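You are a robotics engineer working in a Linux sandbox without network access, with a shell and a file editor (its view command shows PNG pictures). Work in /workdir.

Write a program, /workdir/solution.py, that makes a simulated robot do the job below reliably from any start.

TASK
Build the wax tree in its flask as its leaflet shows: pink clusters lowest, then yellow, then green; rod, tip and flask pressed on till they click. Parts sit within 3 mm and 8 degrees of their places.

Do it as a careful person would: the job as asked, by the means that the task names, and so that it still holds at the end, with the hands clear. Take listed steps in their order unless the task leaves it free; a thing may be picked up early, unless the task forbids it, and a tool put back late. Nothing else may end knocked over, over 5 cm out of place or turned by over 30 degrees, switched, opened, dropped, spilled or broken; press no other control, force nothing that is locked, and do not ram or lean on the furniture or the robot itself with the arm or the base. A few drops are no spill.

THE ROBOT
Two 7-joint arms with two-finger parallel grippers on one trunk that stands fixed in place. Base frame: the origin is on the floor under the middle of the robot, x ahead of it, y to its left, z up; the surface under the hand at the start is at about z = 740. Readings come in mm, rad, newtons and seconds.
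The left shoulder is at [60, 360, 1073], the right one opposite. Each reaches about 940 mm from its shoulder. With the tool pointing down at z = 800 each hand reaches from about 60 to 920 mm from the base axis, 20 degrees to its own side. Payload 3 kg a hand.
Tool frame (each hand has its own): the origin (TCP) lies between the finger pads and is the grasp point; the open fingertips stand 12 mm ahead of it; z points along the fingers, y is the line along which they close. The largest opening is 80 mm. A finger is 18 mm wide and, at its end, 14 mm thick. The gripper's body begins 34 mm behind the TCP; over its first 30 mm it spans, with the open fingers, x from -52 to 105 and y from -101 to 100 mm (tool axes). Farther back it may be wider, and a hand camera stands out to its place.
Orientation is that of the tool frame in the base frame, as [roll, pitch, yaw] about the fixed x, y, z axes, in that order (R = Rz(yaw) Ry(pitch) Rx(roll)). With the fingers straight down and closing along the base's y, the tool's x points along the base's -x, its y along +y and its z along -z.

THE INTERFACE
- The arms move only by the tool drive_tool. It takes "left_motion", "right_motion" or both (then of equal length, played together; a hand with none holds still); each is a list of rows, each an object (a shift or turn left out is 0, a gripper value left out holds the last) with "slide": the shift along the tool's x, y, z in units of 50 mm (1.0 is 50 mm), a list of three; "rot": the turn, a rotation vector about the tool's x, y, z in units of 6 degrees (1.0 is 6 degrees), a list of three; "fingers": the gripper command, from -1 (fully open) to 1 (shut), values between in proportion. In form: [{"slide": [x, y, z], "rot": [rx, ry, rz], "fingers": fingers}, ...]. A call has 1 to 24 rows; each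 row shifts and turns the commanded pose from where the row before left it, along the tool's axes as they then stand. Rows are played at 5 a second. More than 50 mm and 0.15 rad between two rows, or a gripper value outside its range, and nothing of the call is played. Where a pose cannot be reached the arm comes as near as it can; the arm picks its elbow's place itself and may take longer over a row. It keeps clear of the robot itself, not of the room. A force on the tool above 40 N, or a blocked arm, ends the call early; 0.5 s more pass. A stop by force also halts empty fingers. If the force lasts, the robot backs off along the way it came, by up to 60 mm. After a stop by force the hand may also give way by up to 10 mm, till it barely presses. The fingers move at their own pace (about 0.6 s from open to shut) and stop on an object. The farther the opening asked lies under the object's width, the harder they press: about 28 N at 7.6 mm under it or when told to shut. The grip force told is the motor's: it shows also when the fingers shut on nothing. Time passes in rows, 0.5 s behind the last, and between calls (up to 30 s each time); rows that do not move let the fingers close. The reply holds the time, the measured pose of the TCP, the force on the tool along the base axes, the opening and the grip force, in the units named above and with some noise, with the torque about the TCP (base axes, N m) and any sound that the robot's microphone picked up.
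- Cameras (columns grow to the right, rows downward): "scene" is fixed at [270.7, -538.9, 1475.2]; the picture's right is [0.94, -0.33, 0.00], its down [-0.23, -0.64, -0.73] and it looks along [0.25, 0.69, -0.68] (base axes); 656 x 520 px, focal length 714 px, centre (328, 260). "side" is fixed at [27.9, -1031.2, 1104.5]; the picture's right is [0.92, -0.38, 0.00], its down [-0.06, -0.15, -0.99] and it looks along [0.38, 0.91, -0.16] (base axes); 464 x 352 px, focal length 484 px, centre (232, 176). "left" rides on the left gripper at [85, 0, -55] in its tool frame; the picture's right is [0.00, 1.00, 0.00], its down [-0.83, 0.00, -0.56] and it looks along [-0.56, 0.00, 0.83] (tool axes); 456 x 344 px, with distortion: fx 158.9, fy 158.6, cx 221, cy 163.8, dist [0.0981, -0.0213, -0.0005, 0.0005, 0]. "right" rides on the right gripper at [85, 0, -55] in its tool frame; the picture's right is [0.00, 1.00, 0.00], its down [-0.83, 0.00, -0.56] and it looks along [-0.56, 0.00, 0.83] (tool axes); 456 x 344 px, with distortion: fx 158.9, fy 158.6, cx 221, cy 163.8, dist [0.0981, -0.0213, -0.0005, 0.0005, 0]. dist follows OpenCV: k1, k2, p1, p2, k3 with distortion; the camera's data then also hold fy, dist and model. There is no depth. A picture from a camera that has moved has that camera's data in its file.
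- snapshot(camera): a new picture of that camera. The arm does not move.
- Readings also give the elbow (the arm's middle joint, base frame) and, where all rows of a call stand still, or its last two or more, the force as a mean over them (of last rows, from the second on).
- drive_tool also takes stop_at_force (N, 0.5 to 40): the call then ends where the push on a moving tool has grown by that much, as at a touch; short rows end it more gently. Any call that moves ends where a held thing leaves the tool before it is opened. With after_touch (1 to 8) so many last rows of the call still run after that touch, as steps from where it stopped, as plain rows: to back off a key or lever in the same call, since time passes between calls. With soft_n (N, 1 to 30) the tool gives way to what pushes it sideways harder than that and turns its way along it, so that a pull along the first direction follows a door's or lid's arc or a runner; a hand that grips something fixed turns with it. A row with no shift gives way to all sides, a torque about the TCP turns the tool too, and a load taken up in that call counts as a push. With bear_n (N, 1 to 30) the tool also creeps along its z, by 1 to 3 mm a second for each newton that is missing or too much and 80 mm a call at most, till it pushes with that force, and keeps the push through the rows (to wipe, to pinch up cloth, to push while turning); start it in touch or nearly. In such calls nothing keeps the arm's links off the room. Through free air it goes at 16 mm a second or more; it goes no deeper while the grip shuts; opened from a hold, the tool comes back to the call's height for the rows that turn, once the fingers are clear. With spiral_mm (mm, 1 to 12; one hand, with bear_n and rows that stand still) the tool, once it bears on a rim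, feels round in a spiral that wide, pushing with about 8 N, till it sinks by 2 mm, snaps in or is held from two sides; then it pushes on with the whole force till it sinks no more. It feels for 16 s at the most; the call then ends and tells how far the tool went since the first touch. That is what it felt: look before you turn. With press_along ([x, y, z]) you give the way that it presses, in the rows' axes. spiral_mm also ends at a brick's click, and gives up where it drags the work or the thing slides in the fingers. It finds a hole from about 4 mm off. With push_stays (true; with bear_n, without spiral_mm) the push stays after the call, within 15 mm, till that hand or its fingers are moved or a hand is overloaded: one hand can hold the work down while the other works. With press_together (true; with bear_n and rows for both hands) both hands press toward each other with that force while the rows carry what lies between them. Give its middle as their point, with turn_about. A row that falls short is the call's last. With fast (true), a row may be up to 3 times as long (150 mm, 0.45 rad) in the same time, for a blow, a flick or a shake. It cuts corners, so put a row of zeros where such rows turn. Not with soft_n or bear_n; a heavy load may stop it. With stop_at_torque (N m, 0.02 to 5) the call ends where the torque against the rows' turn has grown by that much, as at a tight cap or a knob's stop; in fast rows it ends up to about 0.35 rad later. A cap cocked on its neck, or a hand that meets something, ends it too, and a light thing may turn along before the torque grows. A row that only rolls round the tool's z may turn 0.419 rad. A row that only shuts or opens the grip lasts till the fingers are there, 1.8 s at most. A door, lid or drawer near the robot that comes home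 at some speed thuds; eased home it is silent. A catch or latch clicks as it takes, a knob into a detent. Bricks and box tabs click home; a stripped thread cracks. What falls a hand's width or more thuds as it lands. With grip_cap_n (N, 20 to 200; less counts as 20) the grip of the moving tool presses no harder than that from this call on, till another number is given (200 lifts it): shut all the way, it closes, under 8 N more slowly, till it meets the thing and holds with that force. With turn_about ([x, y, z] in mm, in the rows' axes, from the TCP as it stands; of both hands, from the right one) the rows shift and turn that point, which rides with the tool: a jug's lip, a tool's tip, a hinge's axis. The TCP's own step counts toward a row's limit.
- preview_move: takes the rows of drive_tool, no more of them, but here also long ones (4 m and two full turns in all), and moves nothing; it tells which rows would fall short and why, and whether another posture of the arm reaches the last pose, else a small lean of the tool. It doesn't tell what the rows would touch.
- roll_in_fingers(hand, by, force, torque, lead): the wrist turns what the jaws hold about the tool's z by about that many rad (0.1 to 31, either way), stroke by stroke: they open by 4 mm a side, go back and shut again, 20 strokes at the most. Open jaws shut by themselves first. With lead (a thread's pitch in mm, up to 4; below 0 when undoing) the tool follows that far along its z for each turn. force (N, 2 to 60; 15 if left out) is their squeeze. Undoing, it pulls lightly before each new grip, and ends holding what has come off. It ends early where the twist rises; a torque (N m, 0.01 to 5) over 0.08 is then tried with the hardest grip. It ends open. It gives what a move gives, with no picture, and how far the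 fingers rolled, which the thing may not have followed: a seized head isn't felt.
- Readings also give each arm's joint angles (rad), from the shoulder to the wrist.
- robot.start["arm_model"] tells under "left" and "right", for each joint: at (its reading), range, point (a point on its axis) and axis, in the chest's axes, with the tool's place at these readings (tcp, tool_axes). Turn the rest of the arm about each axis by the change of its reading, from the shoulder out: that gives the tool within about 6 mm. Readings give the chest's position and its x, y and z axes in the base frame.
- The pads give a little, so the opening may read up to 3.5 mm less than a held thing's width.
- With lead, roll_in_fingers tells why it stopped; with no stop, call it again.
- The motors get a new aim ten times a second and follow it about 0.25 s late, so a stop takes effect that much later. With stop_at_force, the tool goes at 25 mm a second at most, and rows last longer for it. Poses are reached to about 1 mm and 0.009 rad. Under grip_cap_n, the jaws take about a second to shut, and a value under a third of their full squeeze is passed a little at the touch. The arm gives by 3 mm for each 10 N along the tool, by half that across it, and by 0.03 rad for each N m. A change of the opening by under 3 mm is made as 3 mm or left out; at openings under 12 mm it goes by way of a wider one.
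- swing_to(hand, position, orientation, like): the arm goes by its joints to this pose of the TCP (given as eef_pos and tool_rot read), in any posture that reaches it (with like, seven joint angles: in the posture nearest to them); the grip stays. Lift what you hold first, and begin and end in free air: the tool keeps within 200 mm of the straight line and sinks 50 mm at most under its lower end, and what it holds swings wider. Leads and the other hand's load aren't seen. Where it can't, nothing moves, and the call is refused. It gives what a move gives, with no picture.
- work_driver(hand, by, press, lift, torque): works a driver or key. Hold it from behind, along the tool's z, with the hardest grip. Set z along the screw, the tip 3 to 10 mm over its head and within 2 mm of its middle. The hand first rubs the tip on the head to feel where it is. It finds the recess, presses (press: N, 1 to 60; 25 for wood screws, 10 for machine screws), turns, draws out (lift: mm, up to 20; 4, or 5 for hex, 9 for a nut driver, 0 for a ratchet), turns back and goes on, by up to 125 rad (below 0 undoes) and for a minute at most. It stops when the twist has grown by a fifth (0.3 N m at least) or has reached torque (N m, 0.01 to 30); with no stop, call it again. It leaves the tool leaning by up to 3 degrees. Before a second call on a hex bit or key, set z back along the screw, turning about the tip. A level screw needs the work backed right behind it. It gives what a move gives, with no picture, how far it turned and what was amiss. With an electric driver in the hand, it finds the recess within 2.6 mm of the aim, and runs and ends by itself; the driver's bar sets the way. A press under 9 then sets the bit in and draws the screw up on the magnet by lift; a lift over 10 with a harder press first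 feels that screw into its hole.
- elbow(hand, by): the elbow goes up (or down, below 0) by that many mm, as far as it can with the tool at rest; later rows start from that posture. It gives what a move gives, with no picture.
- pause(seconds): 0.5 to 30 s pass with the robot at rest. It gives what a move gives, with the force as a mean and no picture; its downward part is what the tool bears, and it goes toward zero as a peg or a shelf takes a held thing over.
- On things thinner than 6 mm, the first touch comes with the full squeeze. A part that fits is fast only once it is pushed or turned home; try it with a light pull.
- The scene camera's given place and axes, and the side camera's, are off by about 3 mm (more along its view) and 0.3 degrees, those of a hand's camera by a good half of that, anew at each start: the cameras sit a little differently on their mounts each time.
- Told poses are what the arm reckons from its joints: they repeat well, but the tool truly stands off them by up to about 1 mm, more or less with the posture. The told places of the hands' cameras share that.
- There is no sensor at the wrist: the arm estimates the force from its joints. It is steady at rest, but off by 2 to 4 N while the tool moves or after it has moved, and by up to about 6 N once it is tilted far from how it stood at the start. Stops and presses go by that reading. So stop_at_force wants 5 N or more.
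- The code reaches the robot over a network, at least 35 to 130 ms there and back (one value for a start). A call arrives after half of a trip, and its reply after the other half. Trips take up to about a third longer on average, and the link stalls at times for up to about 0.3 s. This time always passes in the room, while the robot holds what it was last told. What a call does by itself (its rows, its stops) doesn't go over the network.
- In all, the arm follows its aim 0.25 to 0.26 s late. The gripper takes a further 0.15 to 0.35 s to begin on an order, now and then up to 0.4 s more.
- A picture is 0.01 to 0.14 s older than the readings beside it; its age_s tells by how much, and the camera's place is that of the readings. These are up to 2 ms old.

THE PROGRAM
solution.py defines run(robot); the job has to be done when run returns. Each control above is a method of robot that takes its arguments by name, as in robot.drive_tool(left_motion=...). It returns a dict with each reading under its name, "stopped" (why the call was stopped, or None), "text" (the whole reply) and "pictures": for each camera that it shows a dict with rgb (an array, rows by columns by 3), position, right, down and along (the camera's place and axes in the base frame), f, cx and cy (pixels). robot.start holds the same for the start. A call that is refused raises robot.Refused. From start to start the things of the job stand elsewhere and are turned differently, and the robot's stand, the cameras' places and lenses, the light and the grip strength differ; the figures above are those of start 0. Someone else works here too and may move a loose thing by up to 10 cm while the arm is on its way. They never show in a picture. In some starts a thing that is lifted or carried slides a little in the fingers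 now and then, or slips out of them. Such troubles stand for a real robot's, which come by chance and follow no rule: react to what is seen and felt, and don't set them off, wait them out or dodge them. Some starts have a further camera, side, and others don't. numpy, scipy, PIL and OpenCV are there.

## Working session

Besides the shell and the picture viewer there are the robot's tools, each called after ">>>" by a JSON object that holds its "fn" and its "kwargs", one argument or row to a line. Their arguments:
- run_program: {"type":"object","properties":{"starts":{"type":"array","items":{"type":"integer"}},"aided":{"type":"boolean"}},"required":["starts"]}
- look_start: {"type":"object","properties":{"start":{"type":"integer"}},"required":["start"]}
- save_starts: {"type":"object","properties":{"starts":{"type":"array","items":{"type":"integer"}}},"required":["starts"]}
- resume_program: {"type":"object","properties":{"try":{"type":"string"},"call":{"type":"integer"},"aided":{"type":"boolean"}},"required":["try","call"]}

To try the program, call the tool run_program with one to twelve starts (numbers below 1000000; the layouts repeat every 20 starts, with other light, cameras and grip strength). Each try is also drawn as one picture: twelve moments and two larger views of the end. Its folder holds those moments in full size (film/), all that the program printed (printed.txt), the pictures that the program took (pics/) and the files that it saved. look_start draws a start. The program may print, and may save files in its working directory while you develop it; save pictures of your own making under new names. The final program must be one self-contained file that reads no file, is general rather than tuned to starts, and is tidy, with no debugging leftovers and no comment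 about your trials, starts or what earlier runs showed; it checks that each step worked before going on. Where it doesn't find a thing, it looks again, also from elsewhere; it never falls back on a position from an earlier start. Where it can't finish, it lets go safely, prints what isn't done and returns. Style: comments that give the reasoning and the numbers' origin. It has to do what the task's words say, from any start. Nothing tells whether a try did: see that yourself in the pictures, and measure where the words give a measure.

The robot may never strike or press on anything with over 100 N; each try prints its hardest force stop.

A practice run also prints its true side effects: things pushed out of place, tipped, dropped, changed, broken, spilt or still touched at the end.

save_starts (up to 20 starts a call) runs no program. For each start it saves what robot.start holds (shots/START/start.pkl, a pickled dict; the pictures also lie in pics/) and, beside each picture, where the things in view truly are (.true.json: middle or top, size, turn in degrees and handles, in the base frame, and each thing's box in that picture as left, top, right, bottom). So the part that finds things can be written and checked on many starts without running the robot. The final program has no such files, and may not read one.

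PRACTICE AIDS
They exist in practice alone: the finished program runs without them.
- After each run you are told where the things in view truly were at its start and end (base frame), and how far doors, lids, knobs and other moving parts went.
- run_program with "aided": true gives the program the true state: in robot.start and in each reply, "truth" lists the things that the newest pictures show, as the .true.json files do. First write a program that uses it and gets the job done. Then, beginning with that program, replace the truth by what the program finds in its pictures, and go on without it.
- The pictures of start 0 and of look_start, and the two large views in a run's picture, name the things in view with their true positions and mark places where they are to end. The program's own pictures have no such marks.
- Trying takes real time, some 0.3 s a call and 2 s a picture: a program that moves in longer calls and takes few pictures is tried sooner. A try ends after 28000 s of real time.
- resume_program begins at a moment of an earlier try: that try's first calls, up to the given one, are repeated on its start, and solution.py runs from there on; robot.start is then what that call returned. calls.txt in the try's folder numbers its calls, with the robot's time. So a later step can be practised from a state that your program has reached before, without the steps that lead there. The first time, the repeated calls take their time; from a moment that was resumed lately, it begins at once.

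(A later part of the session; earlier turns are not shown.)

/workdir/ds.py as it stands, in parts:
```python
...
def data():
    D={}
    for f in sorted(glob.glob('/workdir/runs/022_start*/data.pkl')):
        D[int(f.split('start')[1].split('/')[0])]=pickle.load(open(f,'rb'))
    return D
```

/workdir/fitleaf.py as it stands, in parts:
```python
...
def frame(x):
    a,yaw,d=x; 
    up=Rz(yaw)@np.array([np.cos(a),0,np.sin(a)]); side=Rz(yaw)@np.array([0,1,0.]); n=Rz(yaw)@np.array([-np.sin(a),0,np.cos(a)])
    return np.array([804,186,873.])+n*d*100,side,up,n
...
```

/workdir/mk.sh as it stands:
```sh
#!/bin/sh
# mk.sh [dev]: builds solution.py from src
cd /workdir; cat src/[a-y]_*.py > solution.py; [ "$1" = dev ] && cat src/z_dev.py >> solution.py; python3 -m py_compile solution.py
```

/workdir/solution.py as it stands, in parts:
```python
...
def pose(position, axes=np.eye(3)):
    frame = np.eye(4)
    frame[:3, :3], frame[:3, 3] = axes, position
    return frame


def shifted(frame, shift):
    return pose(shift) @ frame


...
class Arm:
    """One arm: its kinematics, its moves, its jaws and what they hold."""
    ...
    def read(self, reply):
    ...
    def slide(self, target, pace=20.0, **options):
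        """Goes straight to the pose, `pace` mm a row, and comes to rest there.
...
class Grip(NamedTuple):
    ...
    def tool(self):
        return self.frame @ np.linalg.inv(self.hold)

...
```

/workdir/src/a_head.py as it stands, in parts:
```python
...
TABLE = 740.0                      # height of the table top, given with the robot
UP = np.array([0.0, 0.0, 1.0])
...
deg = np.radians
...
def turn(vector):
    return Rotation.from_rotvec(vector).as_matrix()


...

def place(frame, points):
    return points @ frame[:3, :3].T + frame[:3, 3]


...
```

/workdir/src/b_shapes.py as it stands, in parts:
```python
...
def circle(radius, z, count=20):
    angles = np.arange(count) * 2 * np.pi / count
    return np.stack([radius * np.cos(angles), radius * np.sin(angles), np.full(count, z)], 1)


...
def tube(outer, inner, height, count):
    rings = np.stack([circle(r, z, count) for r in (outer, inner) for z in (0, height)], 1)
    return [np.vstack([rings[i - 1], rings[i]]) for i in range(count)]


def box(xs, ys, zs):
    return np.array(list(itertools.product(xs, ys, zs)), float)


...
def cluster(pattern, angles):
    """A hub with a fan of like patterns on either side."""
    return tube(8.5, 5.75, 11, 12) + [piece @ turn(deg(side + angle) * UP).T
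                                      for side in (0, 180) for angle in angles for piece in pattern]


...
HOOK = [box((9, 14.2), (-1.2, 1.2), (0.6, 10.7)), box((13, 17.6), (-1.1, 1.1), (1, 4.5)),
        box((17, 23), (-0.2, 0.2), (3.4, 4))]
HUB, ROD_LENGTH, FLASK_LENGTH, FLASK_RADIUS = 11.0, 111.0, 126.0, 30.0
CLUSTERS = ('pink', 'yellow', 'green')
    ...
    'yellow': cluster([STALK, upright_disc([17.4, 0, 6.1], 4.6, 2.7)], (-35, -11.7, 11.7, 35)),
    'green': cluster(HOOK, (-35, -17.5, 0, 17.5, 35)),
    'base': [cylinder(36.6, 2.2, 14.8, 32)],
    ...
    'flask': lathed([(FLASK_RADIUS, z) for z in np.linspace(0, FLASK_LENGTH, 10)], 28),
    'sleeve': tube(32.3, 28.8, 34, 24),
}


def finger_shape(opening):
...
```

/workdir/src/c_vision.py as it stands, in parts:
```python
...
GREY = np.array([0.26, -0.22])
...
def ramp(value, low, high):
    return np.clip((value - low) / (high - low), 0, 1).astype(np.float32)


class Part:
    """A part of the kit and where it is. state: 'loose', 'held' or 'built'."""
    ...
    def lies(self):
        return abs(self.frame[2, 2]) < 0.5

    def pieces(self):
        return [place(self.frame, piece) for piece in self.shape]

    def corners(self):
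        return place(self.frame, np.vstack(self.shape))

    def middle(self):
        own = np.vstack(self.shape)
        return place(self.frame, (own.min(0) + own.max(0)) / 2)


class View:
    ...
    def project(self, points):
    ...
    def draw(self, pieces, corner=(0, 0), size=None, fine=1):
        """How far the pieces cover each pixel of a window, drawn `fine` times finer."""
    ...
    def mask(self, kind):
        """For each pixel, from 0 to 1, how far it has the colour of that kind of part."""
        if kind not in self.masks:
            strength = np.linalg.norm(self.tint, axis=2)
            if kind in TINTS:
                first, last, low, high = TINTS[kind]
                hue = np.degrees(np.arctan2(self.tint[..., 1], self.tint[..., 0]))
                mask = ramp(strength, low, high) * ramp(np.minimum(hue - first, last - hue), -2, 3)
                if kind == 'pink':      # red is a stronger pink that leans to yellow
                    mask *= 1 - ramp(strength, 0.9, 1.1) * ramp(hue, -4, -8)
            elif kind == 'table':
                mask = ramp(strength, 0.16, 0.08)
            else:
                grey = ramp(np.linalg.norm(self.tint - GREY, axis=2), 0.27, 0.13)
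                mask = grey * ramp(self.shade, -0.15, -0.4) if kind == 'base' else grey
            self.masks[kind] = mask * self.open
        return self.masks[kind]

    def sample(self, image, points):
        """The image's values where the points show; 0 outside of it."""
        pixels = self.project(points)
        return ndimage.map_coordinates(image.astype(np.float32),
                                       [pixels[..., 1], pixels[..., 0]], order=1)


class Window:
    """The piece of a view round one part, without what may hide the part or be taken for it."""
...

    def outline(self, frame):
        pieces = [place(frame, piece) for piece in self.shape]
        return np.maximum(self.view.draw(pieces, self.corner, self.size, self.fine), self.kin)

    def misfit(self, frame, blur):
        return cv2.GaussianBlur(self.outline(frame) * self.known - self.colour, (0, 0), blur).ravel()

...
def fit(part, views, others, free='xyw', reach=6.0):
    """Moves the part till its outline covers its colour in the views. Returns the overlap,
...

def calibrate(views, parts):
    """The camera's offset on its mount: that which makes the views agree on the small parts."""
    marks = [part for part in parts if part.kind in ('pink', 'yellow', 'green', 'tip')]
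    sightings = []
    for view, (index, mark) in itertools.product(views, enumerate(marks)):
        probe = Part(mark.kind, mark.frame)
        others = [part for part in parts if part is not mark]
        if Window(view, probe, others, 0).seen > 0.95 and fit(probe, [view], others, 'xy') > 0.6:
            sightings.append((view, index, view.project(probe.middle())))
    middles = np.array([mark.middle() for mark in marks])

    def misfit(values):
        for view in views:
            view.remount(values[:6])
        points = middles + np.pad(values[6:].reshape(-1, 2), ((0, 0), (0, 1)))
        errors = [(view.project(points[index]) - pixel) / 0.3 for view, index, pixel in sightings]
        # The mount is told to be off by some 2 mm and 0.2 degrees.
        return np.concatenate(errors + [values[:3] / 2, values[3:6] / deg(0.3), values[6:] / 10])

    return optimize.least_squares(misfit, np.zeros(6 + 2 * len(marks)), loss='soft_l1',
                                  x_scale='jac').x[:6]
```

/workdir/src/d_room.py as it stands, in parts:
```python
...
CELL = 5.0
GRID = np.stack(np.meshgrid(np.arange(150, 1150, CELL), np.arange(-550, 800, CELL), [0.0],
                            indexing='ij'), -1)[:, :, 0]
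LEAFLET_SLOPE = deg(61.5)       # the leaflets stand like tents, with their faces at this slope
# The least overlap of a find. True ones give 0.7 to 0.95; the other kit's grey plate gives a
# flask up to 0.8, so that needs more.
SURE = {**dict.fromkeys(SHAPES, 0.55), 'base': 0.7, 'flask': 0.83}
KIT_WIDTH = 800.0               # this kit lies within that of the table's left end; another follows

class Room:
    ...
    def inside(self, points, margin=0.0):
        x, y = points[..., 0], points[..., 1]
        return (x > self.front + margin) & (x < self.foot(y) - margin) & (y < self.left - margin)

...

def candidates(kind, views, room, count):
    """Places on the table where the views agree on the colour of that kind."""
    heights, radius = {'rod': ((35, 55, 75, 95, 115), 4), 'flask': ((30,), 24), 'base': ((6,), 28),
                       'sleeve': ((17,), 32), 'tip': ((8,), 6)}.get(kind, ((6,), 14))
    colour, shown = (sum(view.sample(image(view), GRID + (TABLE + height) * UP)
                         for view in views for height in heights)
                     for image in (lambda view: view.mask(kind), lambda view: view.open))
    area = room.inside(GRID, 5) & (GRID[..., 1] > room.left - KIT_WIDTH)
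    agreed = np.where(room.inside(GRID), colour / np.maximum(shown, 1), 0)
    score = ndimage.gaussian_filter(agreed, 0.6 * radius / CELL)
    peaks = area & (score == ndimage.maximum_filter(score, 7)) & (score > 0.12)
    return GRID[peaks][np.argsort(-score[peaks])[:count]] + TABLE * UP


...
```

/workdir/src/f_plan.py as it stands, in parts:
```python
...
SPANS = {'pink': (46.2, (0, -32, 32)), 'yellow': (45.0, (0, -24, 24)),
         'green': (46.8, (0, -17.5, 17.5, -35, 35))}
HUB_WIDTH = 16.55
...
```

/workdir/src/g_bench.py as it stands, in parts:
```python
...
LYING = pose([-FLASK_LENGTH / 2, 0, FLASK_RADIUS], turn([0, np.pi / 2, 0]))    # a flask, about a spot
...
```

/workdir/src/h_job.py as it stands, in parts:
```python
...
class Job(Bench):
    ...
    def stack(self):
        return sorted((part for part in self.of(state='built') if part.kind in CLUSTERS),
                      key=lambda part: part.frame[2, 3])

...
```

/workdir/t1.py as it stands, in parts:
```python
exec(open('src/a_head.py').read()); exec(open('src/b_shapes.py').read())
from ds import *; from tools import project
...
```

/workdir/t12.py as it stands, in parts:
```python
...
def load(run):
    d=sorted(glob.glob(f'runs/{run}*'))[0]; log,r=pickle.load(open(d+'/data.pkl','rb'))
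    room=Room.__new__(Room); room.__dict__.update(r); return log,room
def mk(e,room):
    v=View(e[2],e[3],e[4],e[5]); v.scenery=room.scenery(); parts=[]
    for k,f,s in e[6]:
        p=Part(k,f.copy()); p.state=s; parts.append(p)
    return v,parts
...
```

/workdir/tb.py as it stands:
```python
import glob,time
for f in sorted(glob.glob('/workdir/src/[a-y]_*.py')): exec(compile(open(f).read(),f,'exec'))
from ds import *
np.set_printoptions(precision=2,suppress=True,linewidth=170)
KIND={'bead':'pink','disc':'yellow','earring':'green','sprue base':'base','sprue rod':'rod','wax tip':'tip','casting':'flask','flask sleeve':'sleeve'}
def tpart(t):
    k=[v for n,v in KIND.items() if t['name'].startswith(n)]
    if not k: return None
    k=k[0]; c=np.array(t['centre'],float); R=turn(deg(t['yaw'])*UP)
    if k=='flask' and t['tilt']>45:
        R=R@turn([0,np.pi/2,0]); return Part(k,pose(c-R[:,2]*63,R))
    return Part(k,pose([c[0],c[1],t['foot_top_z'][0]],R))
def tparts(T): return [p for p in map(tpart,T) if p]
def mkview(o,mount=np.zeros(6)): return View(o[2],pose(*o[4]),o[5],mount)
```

```bash
cd /workdir; cat > rs.py <<'E'
# rs.py START file.py : resume-experiment build; file defines go(robot, arm)
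import sys,pickle,subprocess
s=pickle.load(open(f'shots/{sys.argv[1]}/start.pkl','rb'))
subprocess.run(['./mk.sh'])
open('solution.py','a').write('\nSTART=%r\n'%{k:s[k] for k in ('arm_model','chest position','chest axes')}+'''
np.set_printoptions(precision=1,suppress=True,linewidth=200)
def tr(robot,*names):
    T=robot.snapshot(camera='left').get('truth',[])
    return ' | '.join('%s %s z%s t%s'%(t['name'],np.round(t['centre'][:2],1),t['foot_top_z'][0],t['tilt']) for t in T if any(t['name'].startswith(n) for n in names))
def run(robot):
    robot.start.update({k:v for k,v in START.items() if k not in robot.start})
    go(robot,Arm(robot,'left'))
'''+open(sys.argv[2]).read())
E
cat > x1.py <<'E'
def go(robot,arm):
    R=arm.tool[:3,:3]; c=np.array([490.8,182.3,0])
    print(tr(robot,'casting','sprue base'))
    def raw(n,**k):
        r=robot.drive_tool(left_motion=[{}]*n,**k); arm.read(r); return r
    for i,off in enumerate([(0.6,2.0),(3,0),(-2,-2),(0,3.5)]):
        arm.go(pose(c+[*off,880],R),within=.6,stop_at_force=8)
        arm.slide(pose(c+[*off,860],R),2,stop_at_force=8)
        print(off,'touch',arm.tool[:3,3])
        if arm.tool[2,3]>868:
            t=robot.pause(seconds=.5)['time']
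            r=raw(3,bear_n=10,spiral_mm=4); print('  spiral %.0fs'%(r['time']-t),arm.tool[:3,3],r['left_ft_force'],r['stopped'],[l[:200] for l in r['text'].splitlines()[:2]])
        print('  ',tr(robot,'casting','sprue base'))
        if i<3: arm.go(shifted(arm.tool,[0,0,880-arm.tool[2,3]]),4)
    for f in (15,22,30):
        r=raw(6,bear_n=f); print(f,arm.tool[:3,3],r['left_ft_force'],r['stopped'],arm.clicked,[l[:200] for l in r['text'].splitlines()[:2]])
        if arm.clicked: break
    print('  ',tr(robot,'casting','sprue base'))
E
python3 rs.py 5 x1.py; python3 -m py_compile solution.py
```

```text
(no output)
```

>>> {"fn": "resume_program", "kwargs": {
  "try": "037_start5",
  "call": 651,
  "aided": true
}}

```text
start 5: the program ran to its end; ended at 1089 s after 29 calls; force stops 0; side effects: wax flask is still touched; picture: runs/038_start5/film.png
truly, at the start (base frame, mm): sprue base middle [491.0, 181.0, 748.0], turned 155.0 degrees; bead cluster middle [451.0, 297.0, 746.0], turned -86.0 degrees; bead cluster middle [502.0, 516.0, 746.0], turned -168.0 degrees; disc cluster middle [642.0, 328.0, 746.0], turned -126.0 degrees; disc cluster middle [578.0, 24.0, 746.0], turned 143.0 degrees; earring cluster middle [593.0, 258.0, 746.0], turned 18.0 degrees; earring cluster middle [666.0, 175.0, 746.0], turned 47.0 degrees; earring cluster middle [394.0, 157.0, 746.0], turned -30.0 degrees; earring cluster middle [556.0, 325.0, 746.0], turned -177.0 degrees; flask sleeve middle [344.0, 307.0, 757.0], turned 153.0 degrees; sprue rod middle [605.0, 120.0, 805.0], turned -90.0 degrees; wax tip middle [573.0, 176.0, 747.0], turned -119.0 degrees; casting flask middle [415.0, -13.0, 770.0], turned 76.0 degrees; hatch panel middle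 [590.0, -163.0, 786.0], turned 180.0 degrees; barrel panel middle [590.0, -205.0, 786.0], turned 0.0 degrees; barrel panel middle [590.0, -243.0, 786.0], turned 0.0 degrees
truly, at the end (base frame, mm): sprue base middle [490.0, 182.0, 749.0], turned 151.0 degrees; disc cluster middle [491.0, 182.0, 799.0], turned 93.0 degrees; flask sleeve middle [344.0, 307.0, 757.0], turned 153.0 degrees; sprue rod middle [491.0, 181.0, 802.0], turned -94.0 degrees; wax tip middle [491.0, 181.0, 857.0], turned -126.0 degrees; casting flask middle [491.0, 181.0, 809.0], turned 33.0 degrees; wax tree leaflet middle [853.0, 159.0, 873.0], turned -91.0 degrees; hatch panel middle [590.0, -163.0, 786.0], turned 180.0 degrees; end plate middle [458.0, -180.0, 753.0], turned -90.0 degrees; barrel panel middle [590.0, -205.0, 786.0], turned 0.0 degrees; bearing bush middle [358.0, -325.0, 748.0], turned -90.0 degrees; contact ring middle [415.0, -354.0, 746.0], turned -90.0 degrees; drive gear middle [460.0, -580.0, 751.0], turned -78.0 degrees; shaft spacer middle [425.0, -298.0, 751.0], turned -90.0 degrees; barrel cage middle [540.0, -380.0, 816.0], turned -90.0 degrees; barrel panel middle [590.0, -243.0, 786.0], turned 0.0 degrees
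sprue base [491. 183.] z740.0 t0 | casting flask [492. 185.] z896.0 t0
(0.6, 2.0) touch [490.9 184.5 872.2]
  spiral 3s [491.2 184.6 864.4] [-1.2, 1.3, -2.2] stopped in row 3 (left hand): it sank and bears again, or is held from two sides; the commanded pose is now the measured one ['time: 1029.7', 'left_eef_pos: [491.2, 184.6, 864.4]']
   sprue base [491. 184.] z740.0 t0 | casting flask [491. 185.] z747.0 t0
(3, 0) touch [493.8 182.4 873.5]
  spiral 6s [492.9 180.1 865. ] [-3.2, 0.3, -3.0] stopped in row 3 (left hand): it sank and bears again, or is held from two sides; the commanded pose is now the measured one ['time: 1043.1', 'left_eef_pos: [492.9, 180.1, 865.0]']
   sprue base [491. 182.] z740.0 t0 | casting flask [492. 181.] z746.0 t1
(-2, -2) touch [489.  180.1 873.8]
  spiral 15s [494.4 178.6 864.6] [-0.7, 2.2, -1.2] stopped in row 3 (left hand): it sank and bears again, or is held from two sides; the commanded pose is now the measured one ['time: 1063.7', 'left_eef_pos: [494.4, 178.6, 864.6]']
   sprue base [492. 180.] z740.0 t0 | casting flask [493. 179.] z746.0 t1
(0, 3.5) touch [490.6 185.9 873.7]
  spiral 15s [491.6 180.8 864.7] [-1.2, 0.2, -2.3] stopped in row 3 (left hand): it sank and bears again, or is held from two sides; the commanded pose is now the measured one ['time: 1084.9', 'left_eef_pos: [491.6, 180.8, 864.7]']
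   sprue base [490. 182.] z740.0 t0 | casting flask [491. 181.] z746.0 t1
15 [492.4 180.4 863.6] [-3.9, 1.4, 10.7] None False ['time: 1086.9', 'left_eef_pos: [492.4, 180.4, 863.6]']
22 [492.2 180.3 863.2] [-7.7, 4.0, 19.2] None True ['time: 1088.7', 'left_eef_pos: [492.2, 180.3, 863.2]']
   sprue base [490. 182.] z740.0 t1 | casting flask [491. 181.] z746.0 t1
```

```bash
cd /workdir; cat > x1.py <<'E'
def go(robot,arm):
    R=arm.tool[:3,:3]; c=np.array([490.1,74.6,0])
    print(tr(robot,'casting','flask sl'))
    def raw(n,**k):
        r=robot.drive_tool(left_motion=[{}]*n,**k); arm.read(r); return r
    for i,off in enumerate([(1.4,-1.6),(0,2),(3,0),(-2,-2),(0,-3),(-2,1),(0,0)]):
        arm.go(pose(c+[*off,912],R),within=.6,stop_at_force=8)
        arm.slide(pose(c+[*off,886],R),2,stop_at_force=6)
        print(off,'touch',arm.tool[:3,3],tr(robot,'flask sl'))
        t=robot.pause(seconds=.5)['time']
        r=raw(3,bear_n=8,spiral_mm=4); print('  spiral %.0fs'%(r['time']-t),arm.tool[:3,3],r['left_ft_force'],(r['stopped'] or '')[29:80])
        print('  ',tr(robot,'casting','flask sl'))
        arm.go(shifted(arm.tool,[0,0,912-arm.tool[2,3]]),4)
E
python3 rs.py 0 x1.py; python3 -m py_compile solution.py
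```

```text
(no output)
```

>>> {"fn": "resume_program", "kwargs": {
  "try": "037_start0",
  "call": 877,
  "aided": true
}}

```text
start 0: the program ran to its end; ended at 1482 s after 61 calls; force stops 0; side effects: wax collar is still touched; picture: runs/039_start0/film.png
truly, at the start (base frame, mm): sprue base middle [491.0, 105.0, 748.0], turned 65.0 degrees; bead cluster middle [367.0, 120.0, 746.0], turned 156.0 degrees; bead cluster middle [442.0, 384.0, 746.0], turned 33.0 degrees; disc cluster middle [552.0, 324.0, 746.0], turned -86.0 degrees; disc cluster middle [410.0, 202.0, 746.0], turned -12.0 degrees; earring cluster middle [400.0, 50.0, 746.0], turned 108.0 degrees; earring cluster middle [329.0, 208.0, 746.0], turned -122.0 degrees; earring cluster middle [656.0, 357.0, 746.0], turned 104.0 degrees; earring cluster middle [301.0, 51.0, 746.0], turned 142.0 degrees; flask sleeve middle [638.0, 203.0, 757.0], turned -121.0 degrees; sprue rod middle [555.0, 20.0, 805.0], turned -90.0 degrees; wax tip middle [594.0, 118.0, 747.0], turned -49.0 degrees; casting flask middle [534.0, -126.0, 770.0], turned 91.0 degrees; hatch panel middle [540.0, -263.0, 786.0], turned 180.0 degrees; wax tree leaflet middle [804.0, 186.0, 873.0], turned -91.0 degrees; barrel panel middle [540.0, -305.0, 786.0], turned 0.0 degrees
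truly, at the end (base frame, mm): sprue base middle [495.0, 97.0, 748.0], turned 66.0 degrees; bead cluster middle [495.0, 97.0, 776.0], turned -62.0 degrees; bead cluster middle [495.0, 97.0, 765.0], turned 28.0 degrees; disc cluster middle [494.0, 97.0, 787.0], turned 25.0 degrees; disc cluster middle [494.0, 97.0, 798.0], turned -65.0 degrees; earring cluster middle [494.0, 97.0, 821.0], turned 114.0 degrees; earring cluster middle [495.0, 97.0, 843.0], turned 114.0 degrees; earring cluster middle [494.0, 97.0, 810.0], turned 25.0 degrees; earring cluster middle [494.0, 97.0, 832.0], turned -155.0 degrees; flask sleeve middle [492.0, 106.0, 895.0], turned -117.0 degrees; sprue rod middle [495.0, 97.0, 802.0], turned -90.0 degrees; wax tip middle [495.0, 97.0, 857.0], turned 26.0 degrees; casting flask middle [495.0, 97.0, 809.0], turned 15.0 degrees; wax tree leaflet middle [804.0, 186.0, 873.0], turned -91.0 degrees; hatch panel middle [540.0, -263.0, 786.0], turned 180.0 degrees; bearing bush middle [308.0, -425.0, 748.0], turned -90.0 degrees
flask sleeve [491. 105.] z902.0 t1 | casting flask [490. 106.] z746.0 t180
(1.4, -1.6) touch [491.5  72.9 903.6] flask sleeve [491. 103.] z869.0 t2
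  spiral 4s [490.8  73.5 893.9] [0.8, 0.2, 1.3]  it sank and bears again, or is held from two sides
   flask sleeve [490. 104.] z858.0 t4 | casting flask [490. 106.] z746.0 t180
(0, 2) touch [490.5  76.  894. ] flask sleeve [490. 106.] z860.0 t1
  spiral 17s [493.1  77.2 895. ] [-0.3, -3.0, 7.0] 
   flask sleeve [492. 107.] z860.0 t1 | casting flask [493. 105.] z746.0 t179
(3, 0) touch [493.1  74.5 905.1] flask sleeve [494. 105.] z871.0 t1
  spiral 18s [498.5  75.1 894.6] [-5.0, -3.8, 9.7] 
   flask sleeve [497. 105.] z860.0 t1 | casting flask [496. 104.] z745.0 t179
(-2, -2) touch [487.7  72.6 905.6] flask sleeve [488. 103.] z871.0 t0
  spiral 17s [486.   74.8 907.1] [0.9, -4.6, 7.7] 
   flask sleeve [486. 105.] z871.0 t3 | casting flask [495. 102.] z746.0 t178
(0, -3) touch [490.4  71.  905.3] flask sleeve [491. 101.] z869.0 t2
  spiral 8s [495.2  70.3 894. ] [0.5, -0.5, 0.2]  it sank and bears again, or is held from two sides
   flask sleeve [495. 100.] z859.0 t1 | casting flask [496. 100.] z746.0 t180
(-2, 1) touch [487.9  75.2 906.1] flask sleeve [488. 105.] z871.0 t2
  spiral 17s [487.9  75.  905.8] [-0.4, -2.2, 7.9] 
   flask sleeve [488. 105.] z871.0 t0 | casting flask [495.  98.] z745.0 t180
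(0, 0) touch [489.8  73.8 906. ] flask sleeve [490. 104.] z871.0 t0
  spiral 17s [492.3  76.4 905.7] [-0.4, -3.4, 8.8] 
   flask sleeve [492. 106.] z871.0 t1 | casting flask [495.  97.] z745.0 t180
```

```bash
cd /workdir
python3 - <<'E'
import pickle,numpy as np,cv2
ims=[]
for s in (0,1,4,5,6):
    log,room=pickle.load(open(f'runs/037_start{s}/data.pkl','rb'))
    c=[e for e in log if any(k=='flask' and st=='loose' and abs(f[2,2])>.9 and np.linalg.norm((f-e[3])[:2,3])<8 for k,f,st in e[6])][:1]
    c+=[e for e in log if any(k=='sleeve' and st=='held' for k,f,st in e[6])][:1]
    c+=[e for e in log if any(k=='flask' and st=='held' and abs(f[2,2])>.9 for k,f,st in e[6])][:1]
    print(s,[(e[0],e[3][:3,3].round()) for e in c])
    while len(c)<3: c.append(c[0])
    ims.append(np.hstack([e[2]['rgb'][:280,60:400,::-1] for e in c]))
cv2.imwrite('v/a.png',np.vstack(ims))
E
```

```text
0 [(686, array([479., -45., 919.])), (723, array([490.,  74., 941.])), (696, array([ 490.,  106., 1024.]))]
1 [(514, array([591., 140., 908.])), (552, array([752., 205., 935.])), (525, array([ 734.,  231., 1014.]))]
4 [(566, array([490., 202., 919.])), (603, array([726., 222., 941.])), (577, array([ 725.,  253., 1025.]))]
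5 [(641, array([471.,  75., 909.])), (652, array([ 492.,  185., 1014.]))]
6 [(657, array([503., 231., 908.])), (694, array([523., -79., 936.])), (667, array([ 516.,  -49., 1014.]))]
```

View /workdir/v/a.png

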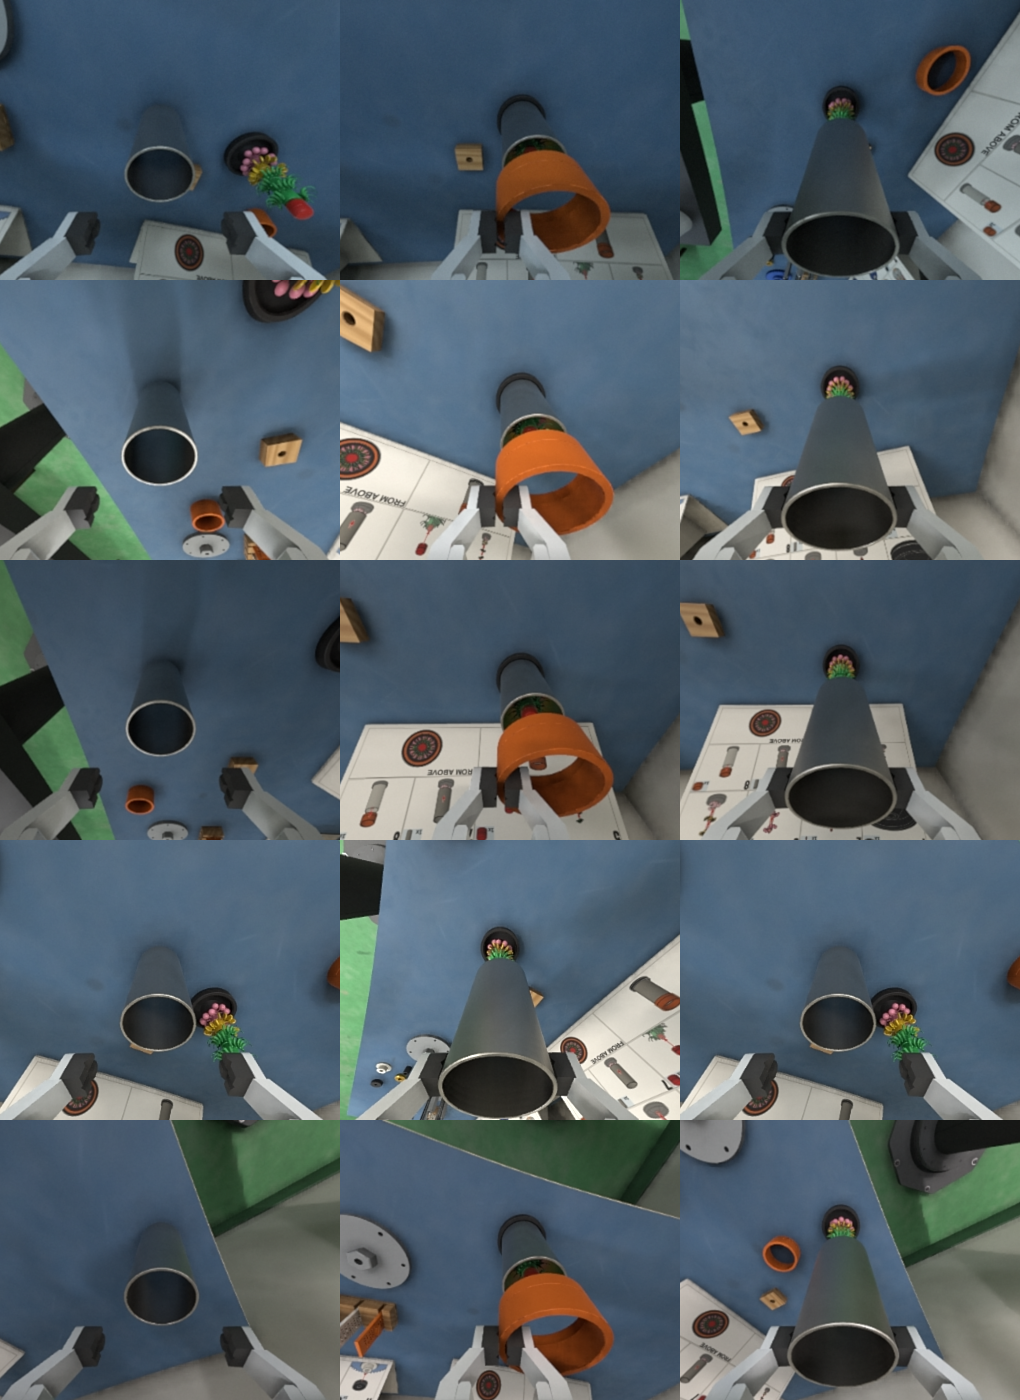

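```bash
cd /workdir; python3 - <<'E'
import re,glob
for f in sorted(glob.glob('runs/03[3-7]*/log.txt')):
    out=[];last=None
    for l in open(f):
        m=re.match(r'\[(\d+) (\d+)s\]\s+INHAND (\w+) \[(.*?)\] tilt (\S+) (.*)',l)
        if m:
            z=float(m[4].split()[2])
            if z>2.5 and (last is None or abs(z-last)>1.5): out.append('%s@%s z%.0f t%s'%(m[3],m[1],z,m[5]))
            last=z
        if 'PICK' in l: last=None
        if 'left the tool' in l and l[0]=='[': out.append('OUT@'+l[1:].split()[0])
    print(f[5:16],sum('PICK' in l for l in open(f)),out)
E
grep -n -B3 -A6 "left the tool" runs/036_start6/log.txt | cut -c1-170 | head -14; sed -n 36,50p runs/036_start6/calls.txt; grep -n -B3 -A3 "left the tool" runs/037_start6/log.txt | cut -c1-170 | head
```

```text
033_start3/ 19 []
034_start3/ 0 []
035_start3/ 0 []
036_start0/ 20 []
036_start3/ 18 []
036_start6/ 1 ['OUT@110']
037_start0/ 20 ['sleeve@723 z7 t1', 'OUT@725', 'sleeve@771 z6 t0', 'sleeve@828 z4 t0']
037_start1/ 14 []
037_start2/ 2 ['rod@67 z22 t0', 'rod@100 z24 t0']
037_start4/ 14 []
037_start5/ 15 []
037_start6/ 15 ['OUT@500']
15-[81 123s] STOP drive_tool stopped in row 6 (left hand): the force on the tool changed by as much as was asked; the commanded pose now li [514.3, -51.3, 848.0] [-0.2, -
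16-rod: the rod did not go home
17-[109 158s] SURVEY 13 missing [] left 530.0 ceil 876.0 876.0
18:[110 163s] STOP swing_to stopped (left hand): the held thing left the tool; the commanded pose is now the measured one [701.1, 214.0, 988.9] [-1.2, -1.6, 0.0]
19-[110 163s] heard: thud
20:rod: stopped (left hand): the held thing left the tool; the commanded pose is now the measured one
21-[110 163s] RELEASE rod loose tcp [701.1 214.  988.9] grip 0.0 27.9
22-[195 282s] SURVEY 12 missing ['rod'] left 530.0 ceil 876.0 876.0
23-rod: no rod lies where it can be taken
24-[276 402s] SURVEY 12 missing ['rod'] left 530.0 ceil 876.0 876.0
25-rod: no rod lies where it can be taken
26-[357 522s] SURVEY 12 missing ['rod'] left 530.0 ceil 876.0 876.0
36 55.7 s drive_tool
37 57.9 s drive_tool
38 59.3 s drive_tool
39 59.4 s snapshot
40 61.0 s drive_tool
41 62.8 s drive_tool
42 65.1 s swing_to
43 66.1 s drive_tool
44 66.2 s snapshot
45 71.2 s drive_tool
46 71.3 s snapshot
47 72.9 s drive_tool
48 75.6 s swing_to
49 77.3 s drive_tool
50 77.4 s snapshot
112-[487 734s] PICK left green [828.5 170.  745.5] cost 24 w 16.6 z [0.37, 0.02, -0.93]
113-[491 741s]   meas green loose xyw ov 0.86 d [0.2 0.2 0. ] rot [0.  0.  2.4] err 0.7 -0.8 0.0 yaw 0.2 tilt 0
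114-[496 750s]   meas green loose xyw ov 0.87 d [-0.6 -0.5  0. ] rot [0.  0.  0.3] err 0.1 -1.2 0.0 yaw 0.6 tilt 0
115:[500 755s] STOP drive_tool stopped in row 1 (left hand): the held thing left the tool; the commanded pose is now the measured one [827.0, 169.8, 760.2] [0.7, 0.2, -0.
116-[501 756s]   holds 16.1 3.8
117-[506 763s]   INHAND green [ 2.2 -0.3 -0.9] tilt 6 16.1 3.7
118-[508 772s] RELEASE green loose tcp [590.5 149.2 761. ] grip 16.1 3.7
```

```bash
cd /workdir; python3 - <<'E'
import re
def sub(f,a,b):
    s=open(f).read(); assert s.count(a)==1,(f,a,s.count(a)); open(f,'w').write(s.replace(a,b))
sub('src/b_shapes.py',"box((17, 23), (-0.2, 0.2), (3.4, 4))]","box((17, 23.5), (-0.2, 0.2), (3.6, 4.2))]")
sub('src/b_shapes.py',"cluster(HOOK, (-35, -17.5, 0, 17.5, 35))","cluster(HOOK, (-36.5, -18.2, 0, 18.2, 36.5))")
sub('src/b_shapes.py',"    'sleeve': tube(32.3, 28.8, 34, 24),\n","    'sleeve': tube(32.3, 28.8, 34, 24),\n    # A flask that stands mirrors the table. All that shows of it is its bright upper rim.\n    'rim': [piece + (FLASK_LENGTH - 0.3) * UP for piece in tube(FLASK_RADIUS, 28, 0.3, 36)],\n")
sub('src/f_plan.py',"(0, -17.5, 17.5, -35, 35)","(0, -18, 18, -36, 36)")
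sub('src/c_vision.py',"""            elif kind == 'table':
""","""            elif kind == 'rim':
                ridge = cv2.morphologyEx(self.shade, cv2.MORPH_TOPHAT, np.ones((9, 9)))
                mask = ramp(ridge, 0.15, 0.45) * ramp(np.linalg.norm(self.tint - GREY, axis=2), 0.4, 0.3)
            elif kind == 'table':
""")
E
cat > t20.py <<'E'
exec(open('t12.py').read().split("if __name__")[0])
ims=[]
for s in (0,1,4,5,6):
    log,room=load(f'037_start{s}')
    for e in log:
        v=None
        for i,(k,f,st) in enumerate(e[6]):
            if k!='flask' or abs(f[2,2])<.9: continue
            t=[t for t in e[7] if t['name'].startswith('casting')]
            if not t or 0.5<t[0]['tilt']%179<178.5 and t[0]['tilt']!=180 and t[0]['tilt']>1: continue
            if s==0 and e[0]>830 or s==5 and e[0]>700: continue
            t=t[0]; v,parts=mk(e,room); p=parts.pop(i)
            pr=Part('rim',pose([*t['centre'][:2],t['foot_top_z'][0]])); f0=pr.frame.copy()
            pr.frame=shifted(pr.frame,[0,0,-3] if st=='held' else [3,-3,0])
            ov=fit(pr,[v],parts,'z' if st=='held' else 'xy',6)
            if ov is None: continue
            print(s,e[0],st,'dist %.0f ov %.2f'%(np.linalg.norm(pr.middle()-v.position),ov),(pr.frame-f0)[:3,3])
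            if len(ims)<24 and (e[0]%2 or s):
                c=v.project(pr.middle()).astype(int); x,y=np.clip(c-[70,55],0,v.size-[140,110]); a=np.s_[y:y+110,x:x+140]
                ims.append(np.hstack([v.picture['rgb'][a][...,::-1],(np.stack([v.draw(pr.pieces(),fine=3)[a],v.mask('rim')[a],v.mask('rim')[a]],-1)*255).astype(np.uint8)]))
while len(ims)%4: ims.append(ims[0]*0)
cv2.imwrite('v/a.png',np.vstack([np.hstack(ims[i:i+4]) for i in range(0,len(ims),4)]))
E
python3 t20.py | pr -2 -t -w 130
```

```text
0 686 loose dist 137 ov 0.81 [ 1.33 -0.25  0.  ]		 0 828 built dist 300 ov 0.62 [-0.29 -0.39  0.	]
0 696 held dist 96 ov 0.39 [0.	0.  0.2]			 1 514 loose dist 128 ov 0.87 [0.55 0.12 0.  ]
0 723 built dist 152 ov 0.75 [-0.48 -1.47  0.  ]		 1 525 held dist 97 ov 0.44 [ 0.    0.	 -0.26]
0 731 built dist 369 ov 0.68 [ 0.19 -0.15  0.  ]		 1 552 built dist 148 ov 0.75 [-0.38 -0.68  0.	]
0 734 built dist 285 ov 0.71 [-0.01 -1.55  0.  ]		 4 566 loose dist 138 ov 0.87 [0.33 0.36 0.  ]
0 737 built dist 350 ov 0.64 [-0.07 -2.37  0.  ]		 4 577 held dist 99 ov 0.47 [ 0.    0.	 -0.47]
0 740 built dist 301 ov 0.77 [ 0.63 -1.67  0.  ]		 4 603 built dist 155 ov 0.81 [-1.17  1.07  0.	]
0 743 built dist 239 ov 0.68 [ 1.06 -0.84  0.  ]		 5 641 loose dist 129 ov 0.77 [0.28 0.81 0.  ]
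0 746 built dist 334 ov 0.79 [1.13 0.4	0.  ]			 5 652 held dist 96 ov 0.47 [0.	  0.   0.96]
0 752 built dist 215 ov 0.79 [0.27 0.56 0.  ]			 5 671 loose dist 310 ov 0.83 [0.17 0.41 0.  ]
0 755 built dist 276 ov 0.64 [0.57 0.17 0.  ]			 5 674 loose dist 399 ov 0.68 [0.28 0.24 0.  ]
0 771 built dist 148 ov 0.75 [-0.47 -1.35  0.  ]		 5 683 loose dist 339 ov 0.77 [0.66 0.37 0.  ]
0 774 built dist 300 ov 0.62 [ 0.02 -0.57  0.  ]		 5 686 loose dist 239 ov 0.70 [0.47 0.86 0.  ]
0 782 built dist 368 ov 0.69 [ 0.11 -0.22  0.  ]		 5 689 loose dist 150 ov 0.79 [-0.06  1.01  0.	]
0 785 built dist 285 ov 0.74 [ 0.02 -1.56  0.  ]		 5 692 loose dist 95 ov 0.57 [0.64 1.21 0.  ]
0 788 built dist 351 ov 0.67 [ 0.33 -2.02  0.  ]		 5 695 loose dist 147 ov 0.89 [0.34 0.49 0.  ]
0 791 built dist 301 ov 0.73 [ 0.8  -1.79  0.  ]		 5 699 loose dist 137 ov 0.83 [0.25 0.93 0.  ]
0 794 built dist 238 ov 0.69 [ 1.08 -0.9   0.  ]		 6 657 loose dist 131 ov 0.81 [-0.16 -1.84  0.	]
0 797 built dist 333 ov 0.77 [0.79 0.57 0.  ]			 6 667 held dist 100 ov 0.62 [0.   0.	0.43]
0 800 built dist 208 ov 0.77 [ 0.53 -1.11  0.  ]		 6 680 built dist 142 ov 0.82 [-1.08 -0.19  0.	]
0 806 built dist 166 ov 0.87 [ 0.88 -0.71  0.  ]		 6 694 built dist 153 ov 0.80 [-1.19 -0.49  0.	]
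0 822 built dist 149 ov 0.81 [-0.29 -1.39  0.  ]
```

View /workdir/v/a.png

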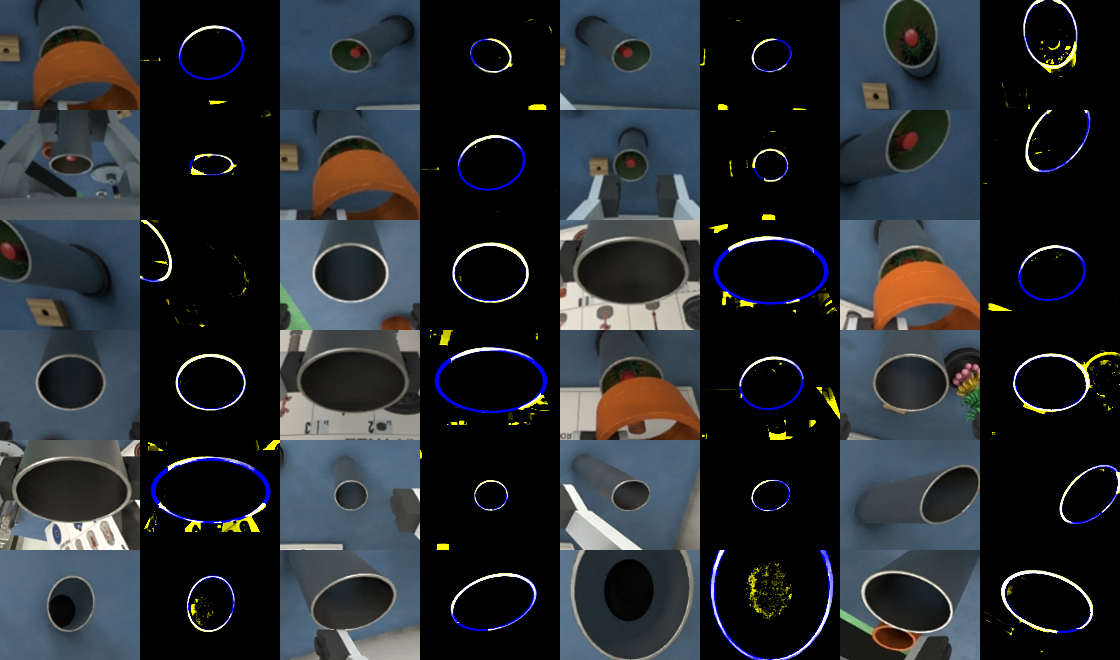

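```bash
cd /workdir; cp -r src src_037; cat > ed.py <<'E'
def sub(f,a,b):
    f='/workdir/src/'+f; s=open(f).read(); assert s.count(a)==1,(f,a,s.count(a)); open(f,'w').write(s.replace(a,b))
def between(f,a,b,new):
    """replace from the start of a up to (not including) b"""
    f='/workdir/src/'+f; s=open(f).read(); assert s.count(a)==1,(f,a,s.count(a)); i=s.index(a); j=s.index(b,i) if b else len(s); open(f,'w').write(s[:i]+new+s[j:])
E
python3 - <<'E'
from ed import *
# ---- head
sub('a_head.py','''def place(frame, points):''','''def spun(frame, angle):
    """The frame turned about the vertical through its own origin."""
    return pose(frame[:3, 3], turn(angle * UP) @ frame[:3, :3])


def place(frame, points):''')
# ---- vision
sub('c_vision.py','''    def pieces(self):
''','''    def outline(self):
        """A copy to fit to pictures."""
        if self.kind == 'flask' and not self.lies():
            return Part('rim', self.frame)
        return Part(self.kind, self.frame, self.shape)

    def pieces(self):
''')
sub('c_vision.py','''    def outline(self, frame):
        pieces''','''    def drawn(self, frame):
        pieces''')
s=open('src/c_vision.py').read().replace('self.outline(frame)','self.drawn(frame)'); open('src/c_vision.py','w').write(s)
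sub('c_vision.py','''def calibrate(''','''# For each cluster seen from above: the ring in which only it and the one below show, the mix of
# red, green and blue that brings it out, and about half the angle between its patterns.
SPOKES = {'pink': ((14, 23), (1, -1, 0), 10), 'yellow': ((14, 22), (0, 1, -1), 6),
          'green': ((19, 24), (-1, 1, 0), 5)}


def match_turns(part, view, others):
    """How well a view down the rod agrees with that cluster turned by each of -90 to 89 degrees,
    and how well it agrees with the cluster not being there."""
    radii, mix, spread = SPOKES[part.kind]
    ring = place(part.frame, np.stack([circle(radius, 5, 360) for radius in np.linspace(*radii, 10)]))

    def cover(parts):
        return view.sample(view.draw([piece for other in parts for piece in other.pieces()], fine=3), ring)

    def spokes(image):
        sharp, blurred = (ndimage.gaussian_filter1d(image, width, mode='wrap') for width in (1.2, spread))
        pattern = ((sharp - blurred) * known).ravel()
        return pattern / (np.linalg.norm(pattern) + 1e-9)

    above = [other for other in others if other.kind != part.kind
             and other.corners()[:, 2].max() > part.frame[2, 3] + HUB + 2]
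    known = ndimage.minimum_filter1d(view.sample(view.open, ring) * (1 - cover(above)), 5, mode='wrap')
    seen = spokes(view.sample(view.picture['rgb'] @ np.array(mix, float), ring))
    own, kin = cover([part]), cover([other for other in others if other.kind == part.kind and other is not part])
    own = np.maximum(own, np.roll(own, 180, 1))
    matches = [seen @ spokes(np.maximum(np.roll(own, angle, 1), kin)) for angle in range(-90, 90)]
    return np.array(matches), seen @ spokes(kin)


def calibrate(''')
# ---- room
between('d_room.py','# The least overlap of a find.','KIT_WIDTH','')
between('d_room.py','def candidates(',None,'''LYING = {'flask': pose([-FLASK_LENGTH / 2, 0, FLASK_RADIUS], turn([0, np.pi / 2, 0])),
         'rod': pose([-ROD_LENGTH / 2, 0, 7.6], turn([0, deg(91.5), 0]))}      # propped on its collar
# The ways in which each kind may rest on the table, the usual one first: its frame about the spot,
# the heights at which its colour shows there, about how far that spreads, and the least overlap of
# a find. True finds give 0.7 to 0.95; the other kit's grey plate gives a lying flask up to 0.8.
RESTS = {**dict.fromkeys(CLUSTERS, [(np.eye(4), (6,), 14, 0.55)]),
         'base': [(np.eye(4), (6,), 28, 0.7)],
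         'tip': [(np.eye(4), (8,), 6, 0.55)],
         'sleeve': [(np.eye(4), (17,), 32, 0.55)],
         'rod': [(pose(10 * UP), (35, 55, 75, 95, 115), 4, 0.55),      # its holder's floor is 10 thick
                 (LYING['rod'], (5,), 30, 0.6)],
         'flask': [(LYING['flask'], (FLASK_RADIUS,), 24, 0.83), (np.eye(4), (FLASK_LENGTH,), 34, 0.5)]}


def candidates(kind, heights, spread, views, room):
    """Places on the table where the views agree on the colour of that kind, the best first."""
    colour, shown = (sum(view.sample(image(view), GRID + (TABLE + height) * UP)
                         for view in views for height in heights)
                     for image in (lambda view: view.mask(kind), lambda view: view.open))
    area = room.inside(GRID, 5) & (GRID[..., 1] > room.left - KIT_WIDTH)
    agreed = np.where(room.inside(GRID), colour / np.maximum(shown, 1), 0)
    score = ndimage.gaussian_filter(agreed, 0.6 * spread / CELL)
    least = 0.02 if kind == 'rim' else 0.12
    peaks = area & (score == ndimage.maximum_filter(score, 7)) & (score > least)
    return GRID[peaks][np.argsort(-score[peaks])] + TABLE * UP


def free_axes(part):
    """What a fit can tell of a part on the table: a round part that stands has no turn to it."""
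    return 'xyw' if part.kind in CLUSTERS or part.lies() else 'xy'


def fit_at(part, spot, views, others):
    """Fits the part, whose frame is given about the spot. Returns the mean overlap."""
    count = 1 if free_axes(part) == 'xy' else 16 if part.kind == 'rod' else 8
    frames = [pose(spot, turn(deg(22.5) * step * UP)) @ part.frame for step in range(count)]
    part.frame = frames[0]
    windows = [Window(view, part, others, 70 if part.lies() else 15) for view in views]
    part.frame = max(frames, key=lambda frame: sum(window.overlap(frame) for window in windows))
    fit(part, views, others, free_axes(part), 12)
    windows = [Window(view, part, others, 12) for view in views]
    overlaps = [window.overlap(part.frame) for window in windows if window.seen > 0.55]
    return np.mean(overlaps) if len(overlaps) > 1 else 0


def find(kind, count, views, room, others):
    """Up to `count` parts of that kind, the best fits first."""
    parts = []
    for rest, heights, spread, least in RESTS[kind]:
        found = []
        shows = Part(kind, rest).outline().kind
        for spot in candidates(shows, heights, spread, views, room)[:count + 3]:
            probe = Part(kind, rest).outline()
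            overlap = fit_at(probe, spot, views, others)
            if overlap > least and room.inside(probe.middle(), 5):
                found.append((overlap, Part(kind, probe.frame)))
        for _, part in sorted(found, key=lambda entry: -entry[0]):
            if all(np.linalg.norm(part.middle() - other.middle()) > 20 for other in parts):
                parts.append(part)
        if parts:
            break
    return parts[:count]
''')
E
cat > t21.py <<'E'
exec(open('t12.py').read().split("if __name__")[0])
def views_of(run,a,b):
    log,room=load(run); es=[e for e in log if a<=e[0]<=b]; vs=[mk(e,room)[0] for e in es]; return es,vs,room,mk(es[-1],room)[1]
es,vs,room,parts=views_of('037_start5',668,695); print(len(vs))
t=time.time(); print([p.frame for p in find('flask',1,vs,room,[p for p in parts if p.state=='built' or p.kind=='sleeve'])],time.time()-t,[t['centre'] for t in es[-1][7] if 'casting' in t['name']])
print(candidates('rim',(126,),34,vs,room))
for a,b in ((111,140),(196,224),(277,305)):
    es,vs,room,parts=views_of('036_start6',a,b); print(len(vs))
    t=time.time(); r=find('rod',1,vs,room,[p for p in parts if p.state=='built']); print([(p.middle(),p.frame[:3,2]) for p in r],time.time()-t,[t for e in es[:1] for t in e[7] if 'sprue rod' in t['name']])
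    for p in r:
      for f in (p.frame,pose(p.middle(),turn(np.pi*UP))@shifted(p.frame,-p.middle())):
        q=Part('rod',f); print('   ',fit(q,vs,[],'xyw',3),q.middle(),q.frame[:3,2])
E
python3 t21.py
```

```text
9
[array([[  1.  ,   0.  ,   0.  , 527.54],
       [  0.  ,   1.  ,   0.  , 375.96],
       [  0.  ,   0.  ,   1.  , 740.  ],
       [  0.  ,   0.  ,   0.  ,   1.  ]])] 1.3682334423065186 [[527.0, 375.0, 803.0]]
[[ 715.   85.  740.]
 [ 695.   20.  740.]
 [ 430. -130.  740.]
 [ 515.  370.  740.]
 [ 305.  -60.  740.]
 [ 445.   85.  740.]
 [ 640.  280.  740.]
 [ 305.  240.  740.]
 [ 705.  285.  740.]
 [ 445.  245.  740.]
 [ 305.   85.  740.]
 [ 560.  155.  740.]
 [ 570.  310.  740.]
 [ 520.  240.  740.]
 [ 450.  165.  740.]]
8
[(array([689.32, 171.28, 746.15]), array([ 0.29,  0.96, -0.03]))] 1.2598400115966797 [{'name': 'sprue rod', 'centre': [689.0, 169.0, 747.0], 'size': [17.0, 17.0, 111.0], 'yaw': 164.0, 'tilt': 92, 'foot_top_z': [736.0, 758.0]}]
    0.9003605895521734 [689.16 170.7  746.15] [ 0.29  0.96 -0.03]
    0.9400638651449964 [688.76 169.31 746.15] [-0.28 -0.96 -0.03]
9
[(array([689.65, 171.23, 746.15]), array([ 0.32,  0.95, -0.03]))] 1.1582002639770508 [{'name': 'sprue rod', 'centre': [689.0, 169.0, 747.0], 'size': [17.0, 17.0, 111.0], 'yaw': 164.0, 'tilt': 92, 'foot_top_z': [736.0, 758.0]}]
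    0.8905526463254727 [689.38 170.32 746.15] [ 0.32  0.95 -0.03]
    0.9283705651589772 [689.01 169.03 746.15] [-0.29 -0.96 -0.03]
9
[(array([688.93, 167.37, 746.15]), array([ 0.33,  0.94, -0.03]))] 1.1913208961486816 [{'name': 'sprue rod', 'centre': [689.0, 169.0, 747.0], 'size': [17.0, 17.0, 111.0], 'yaw': 164.0, 'tilt': 92, 'foot_top_z': [736.0, 758.0]}]
    0.8818081405159838 [689.29 168.5  746.15] [ 0.33  0.94 -0.03]
    0.9191442833890762 [689.09 167.75 746.15] [-0.29 -0.96 -0.03]
```

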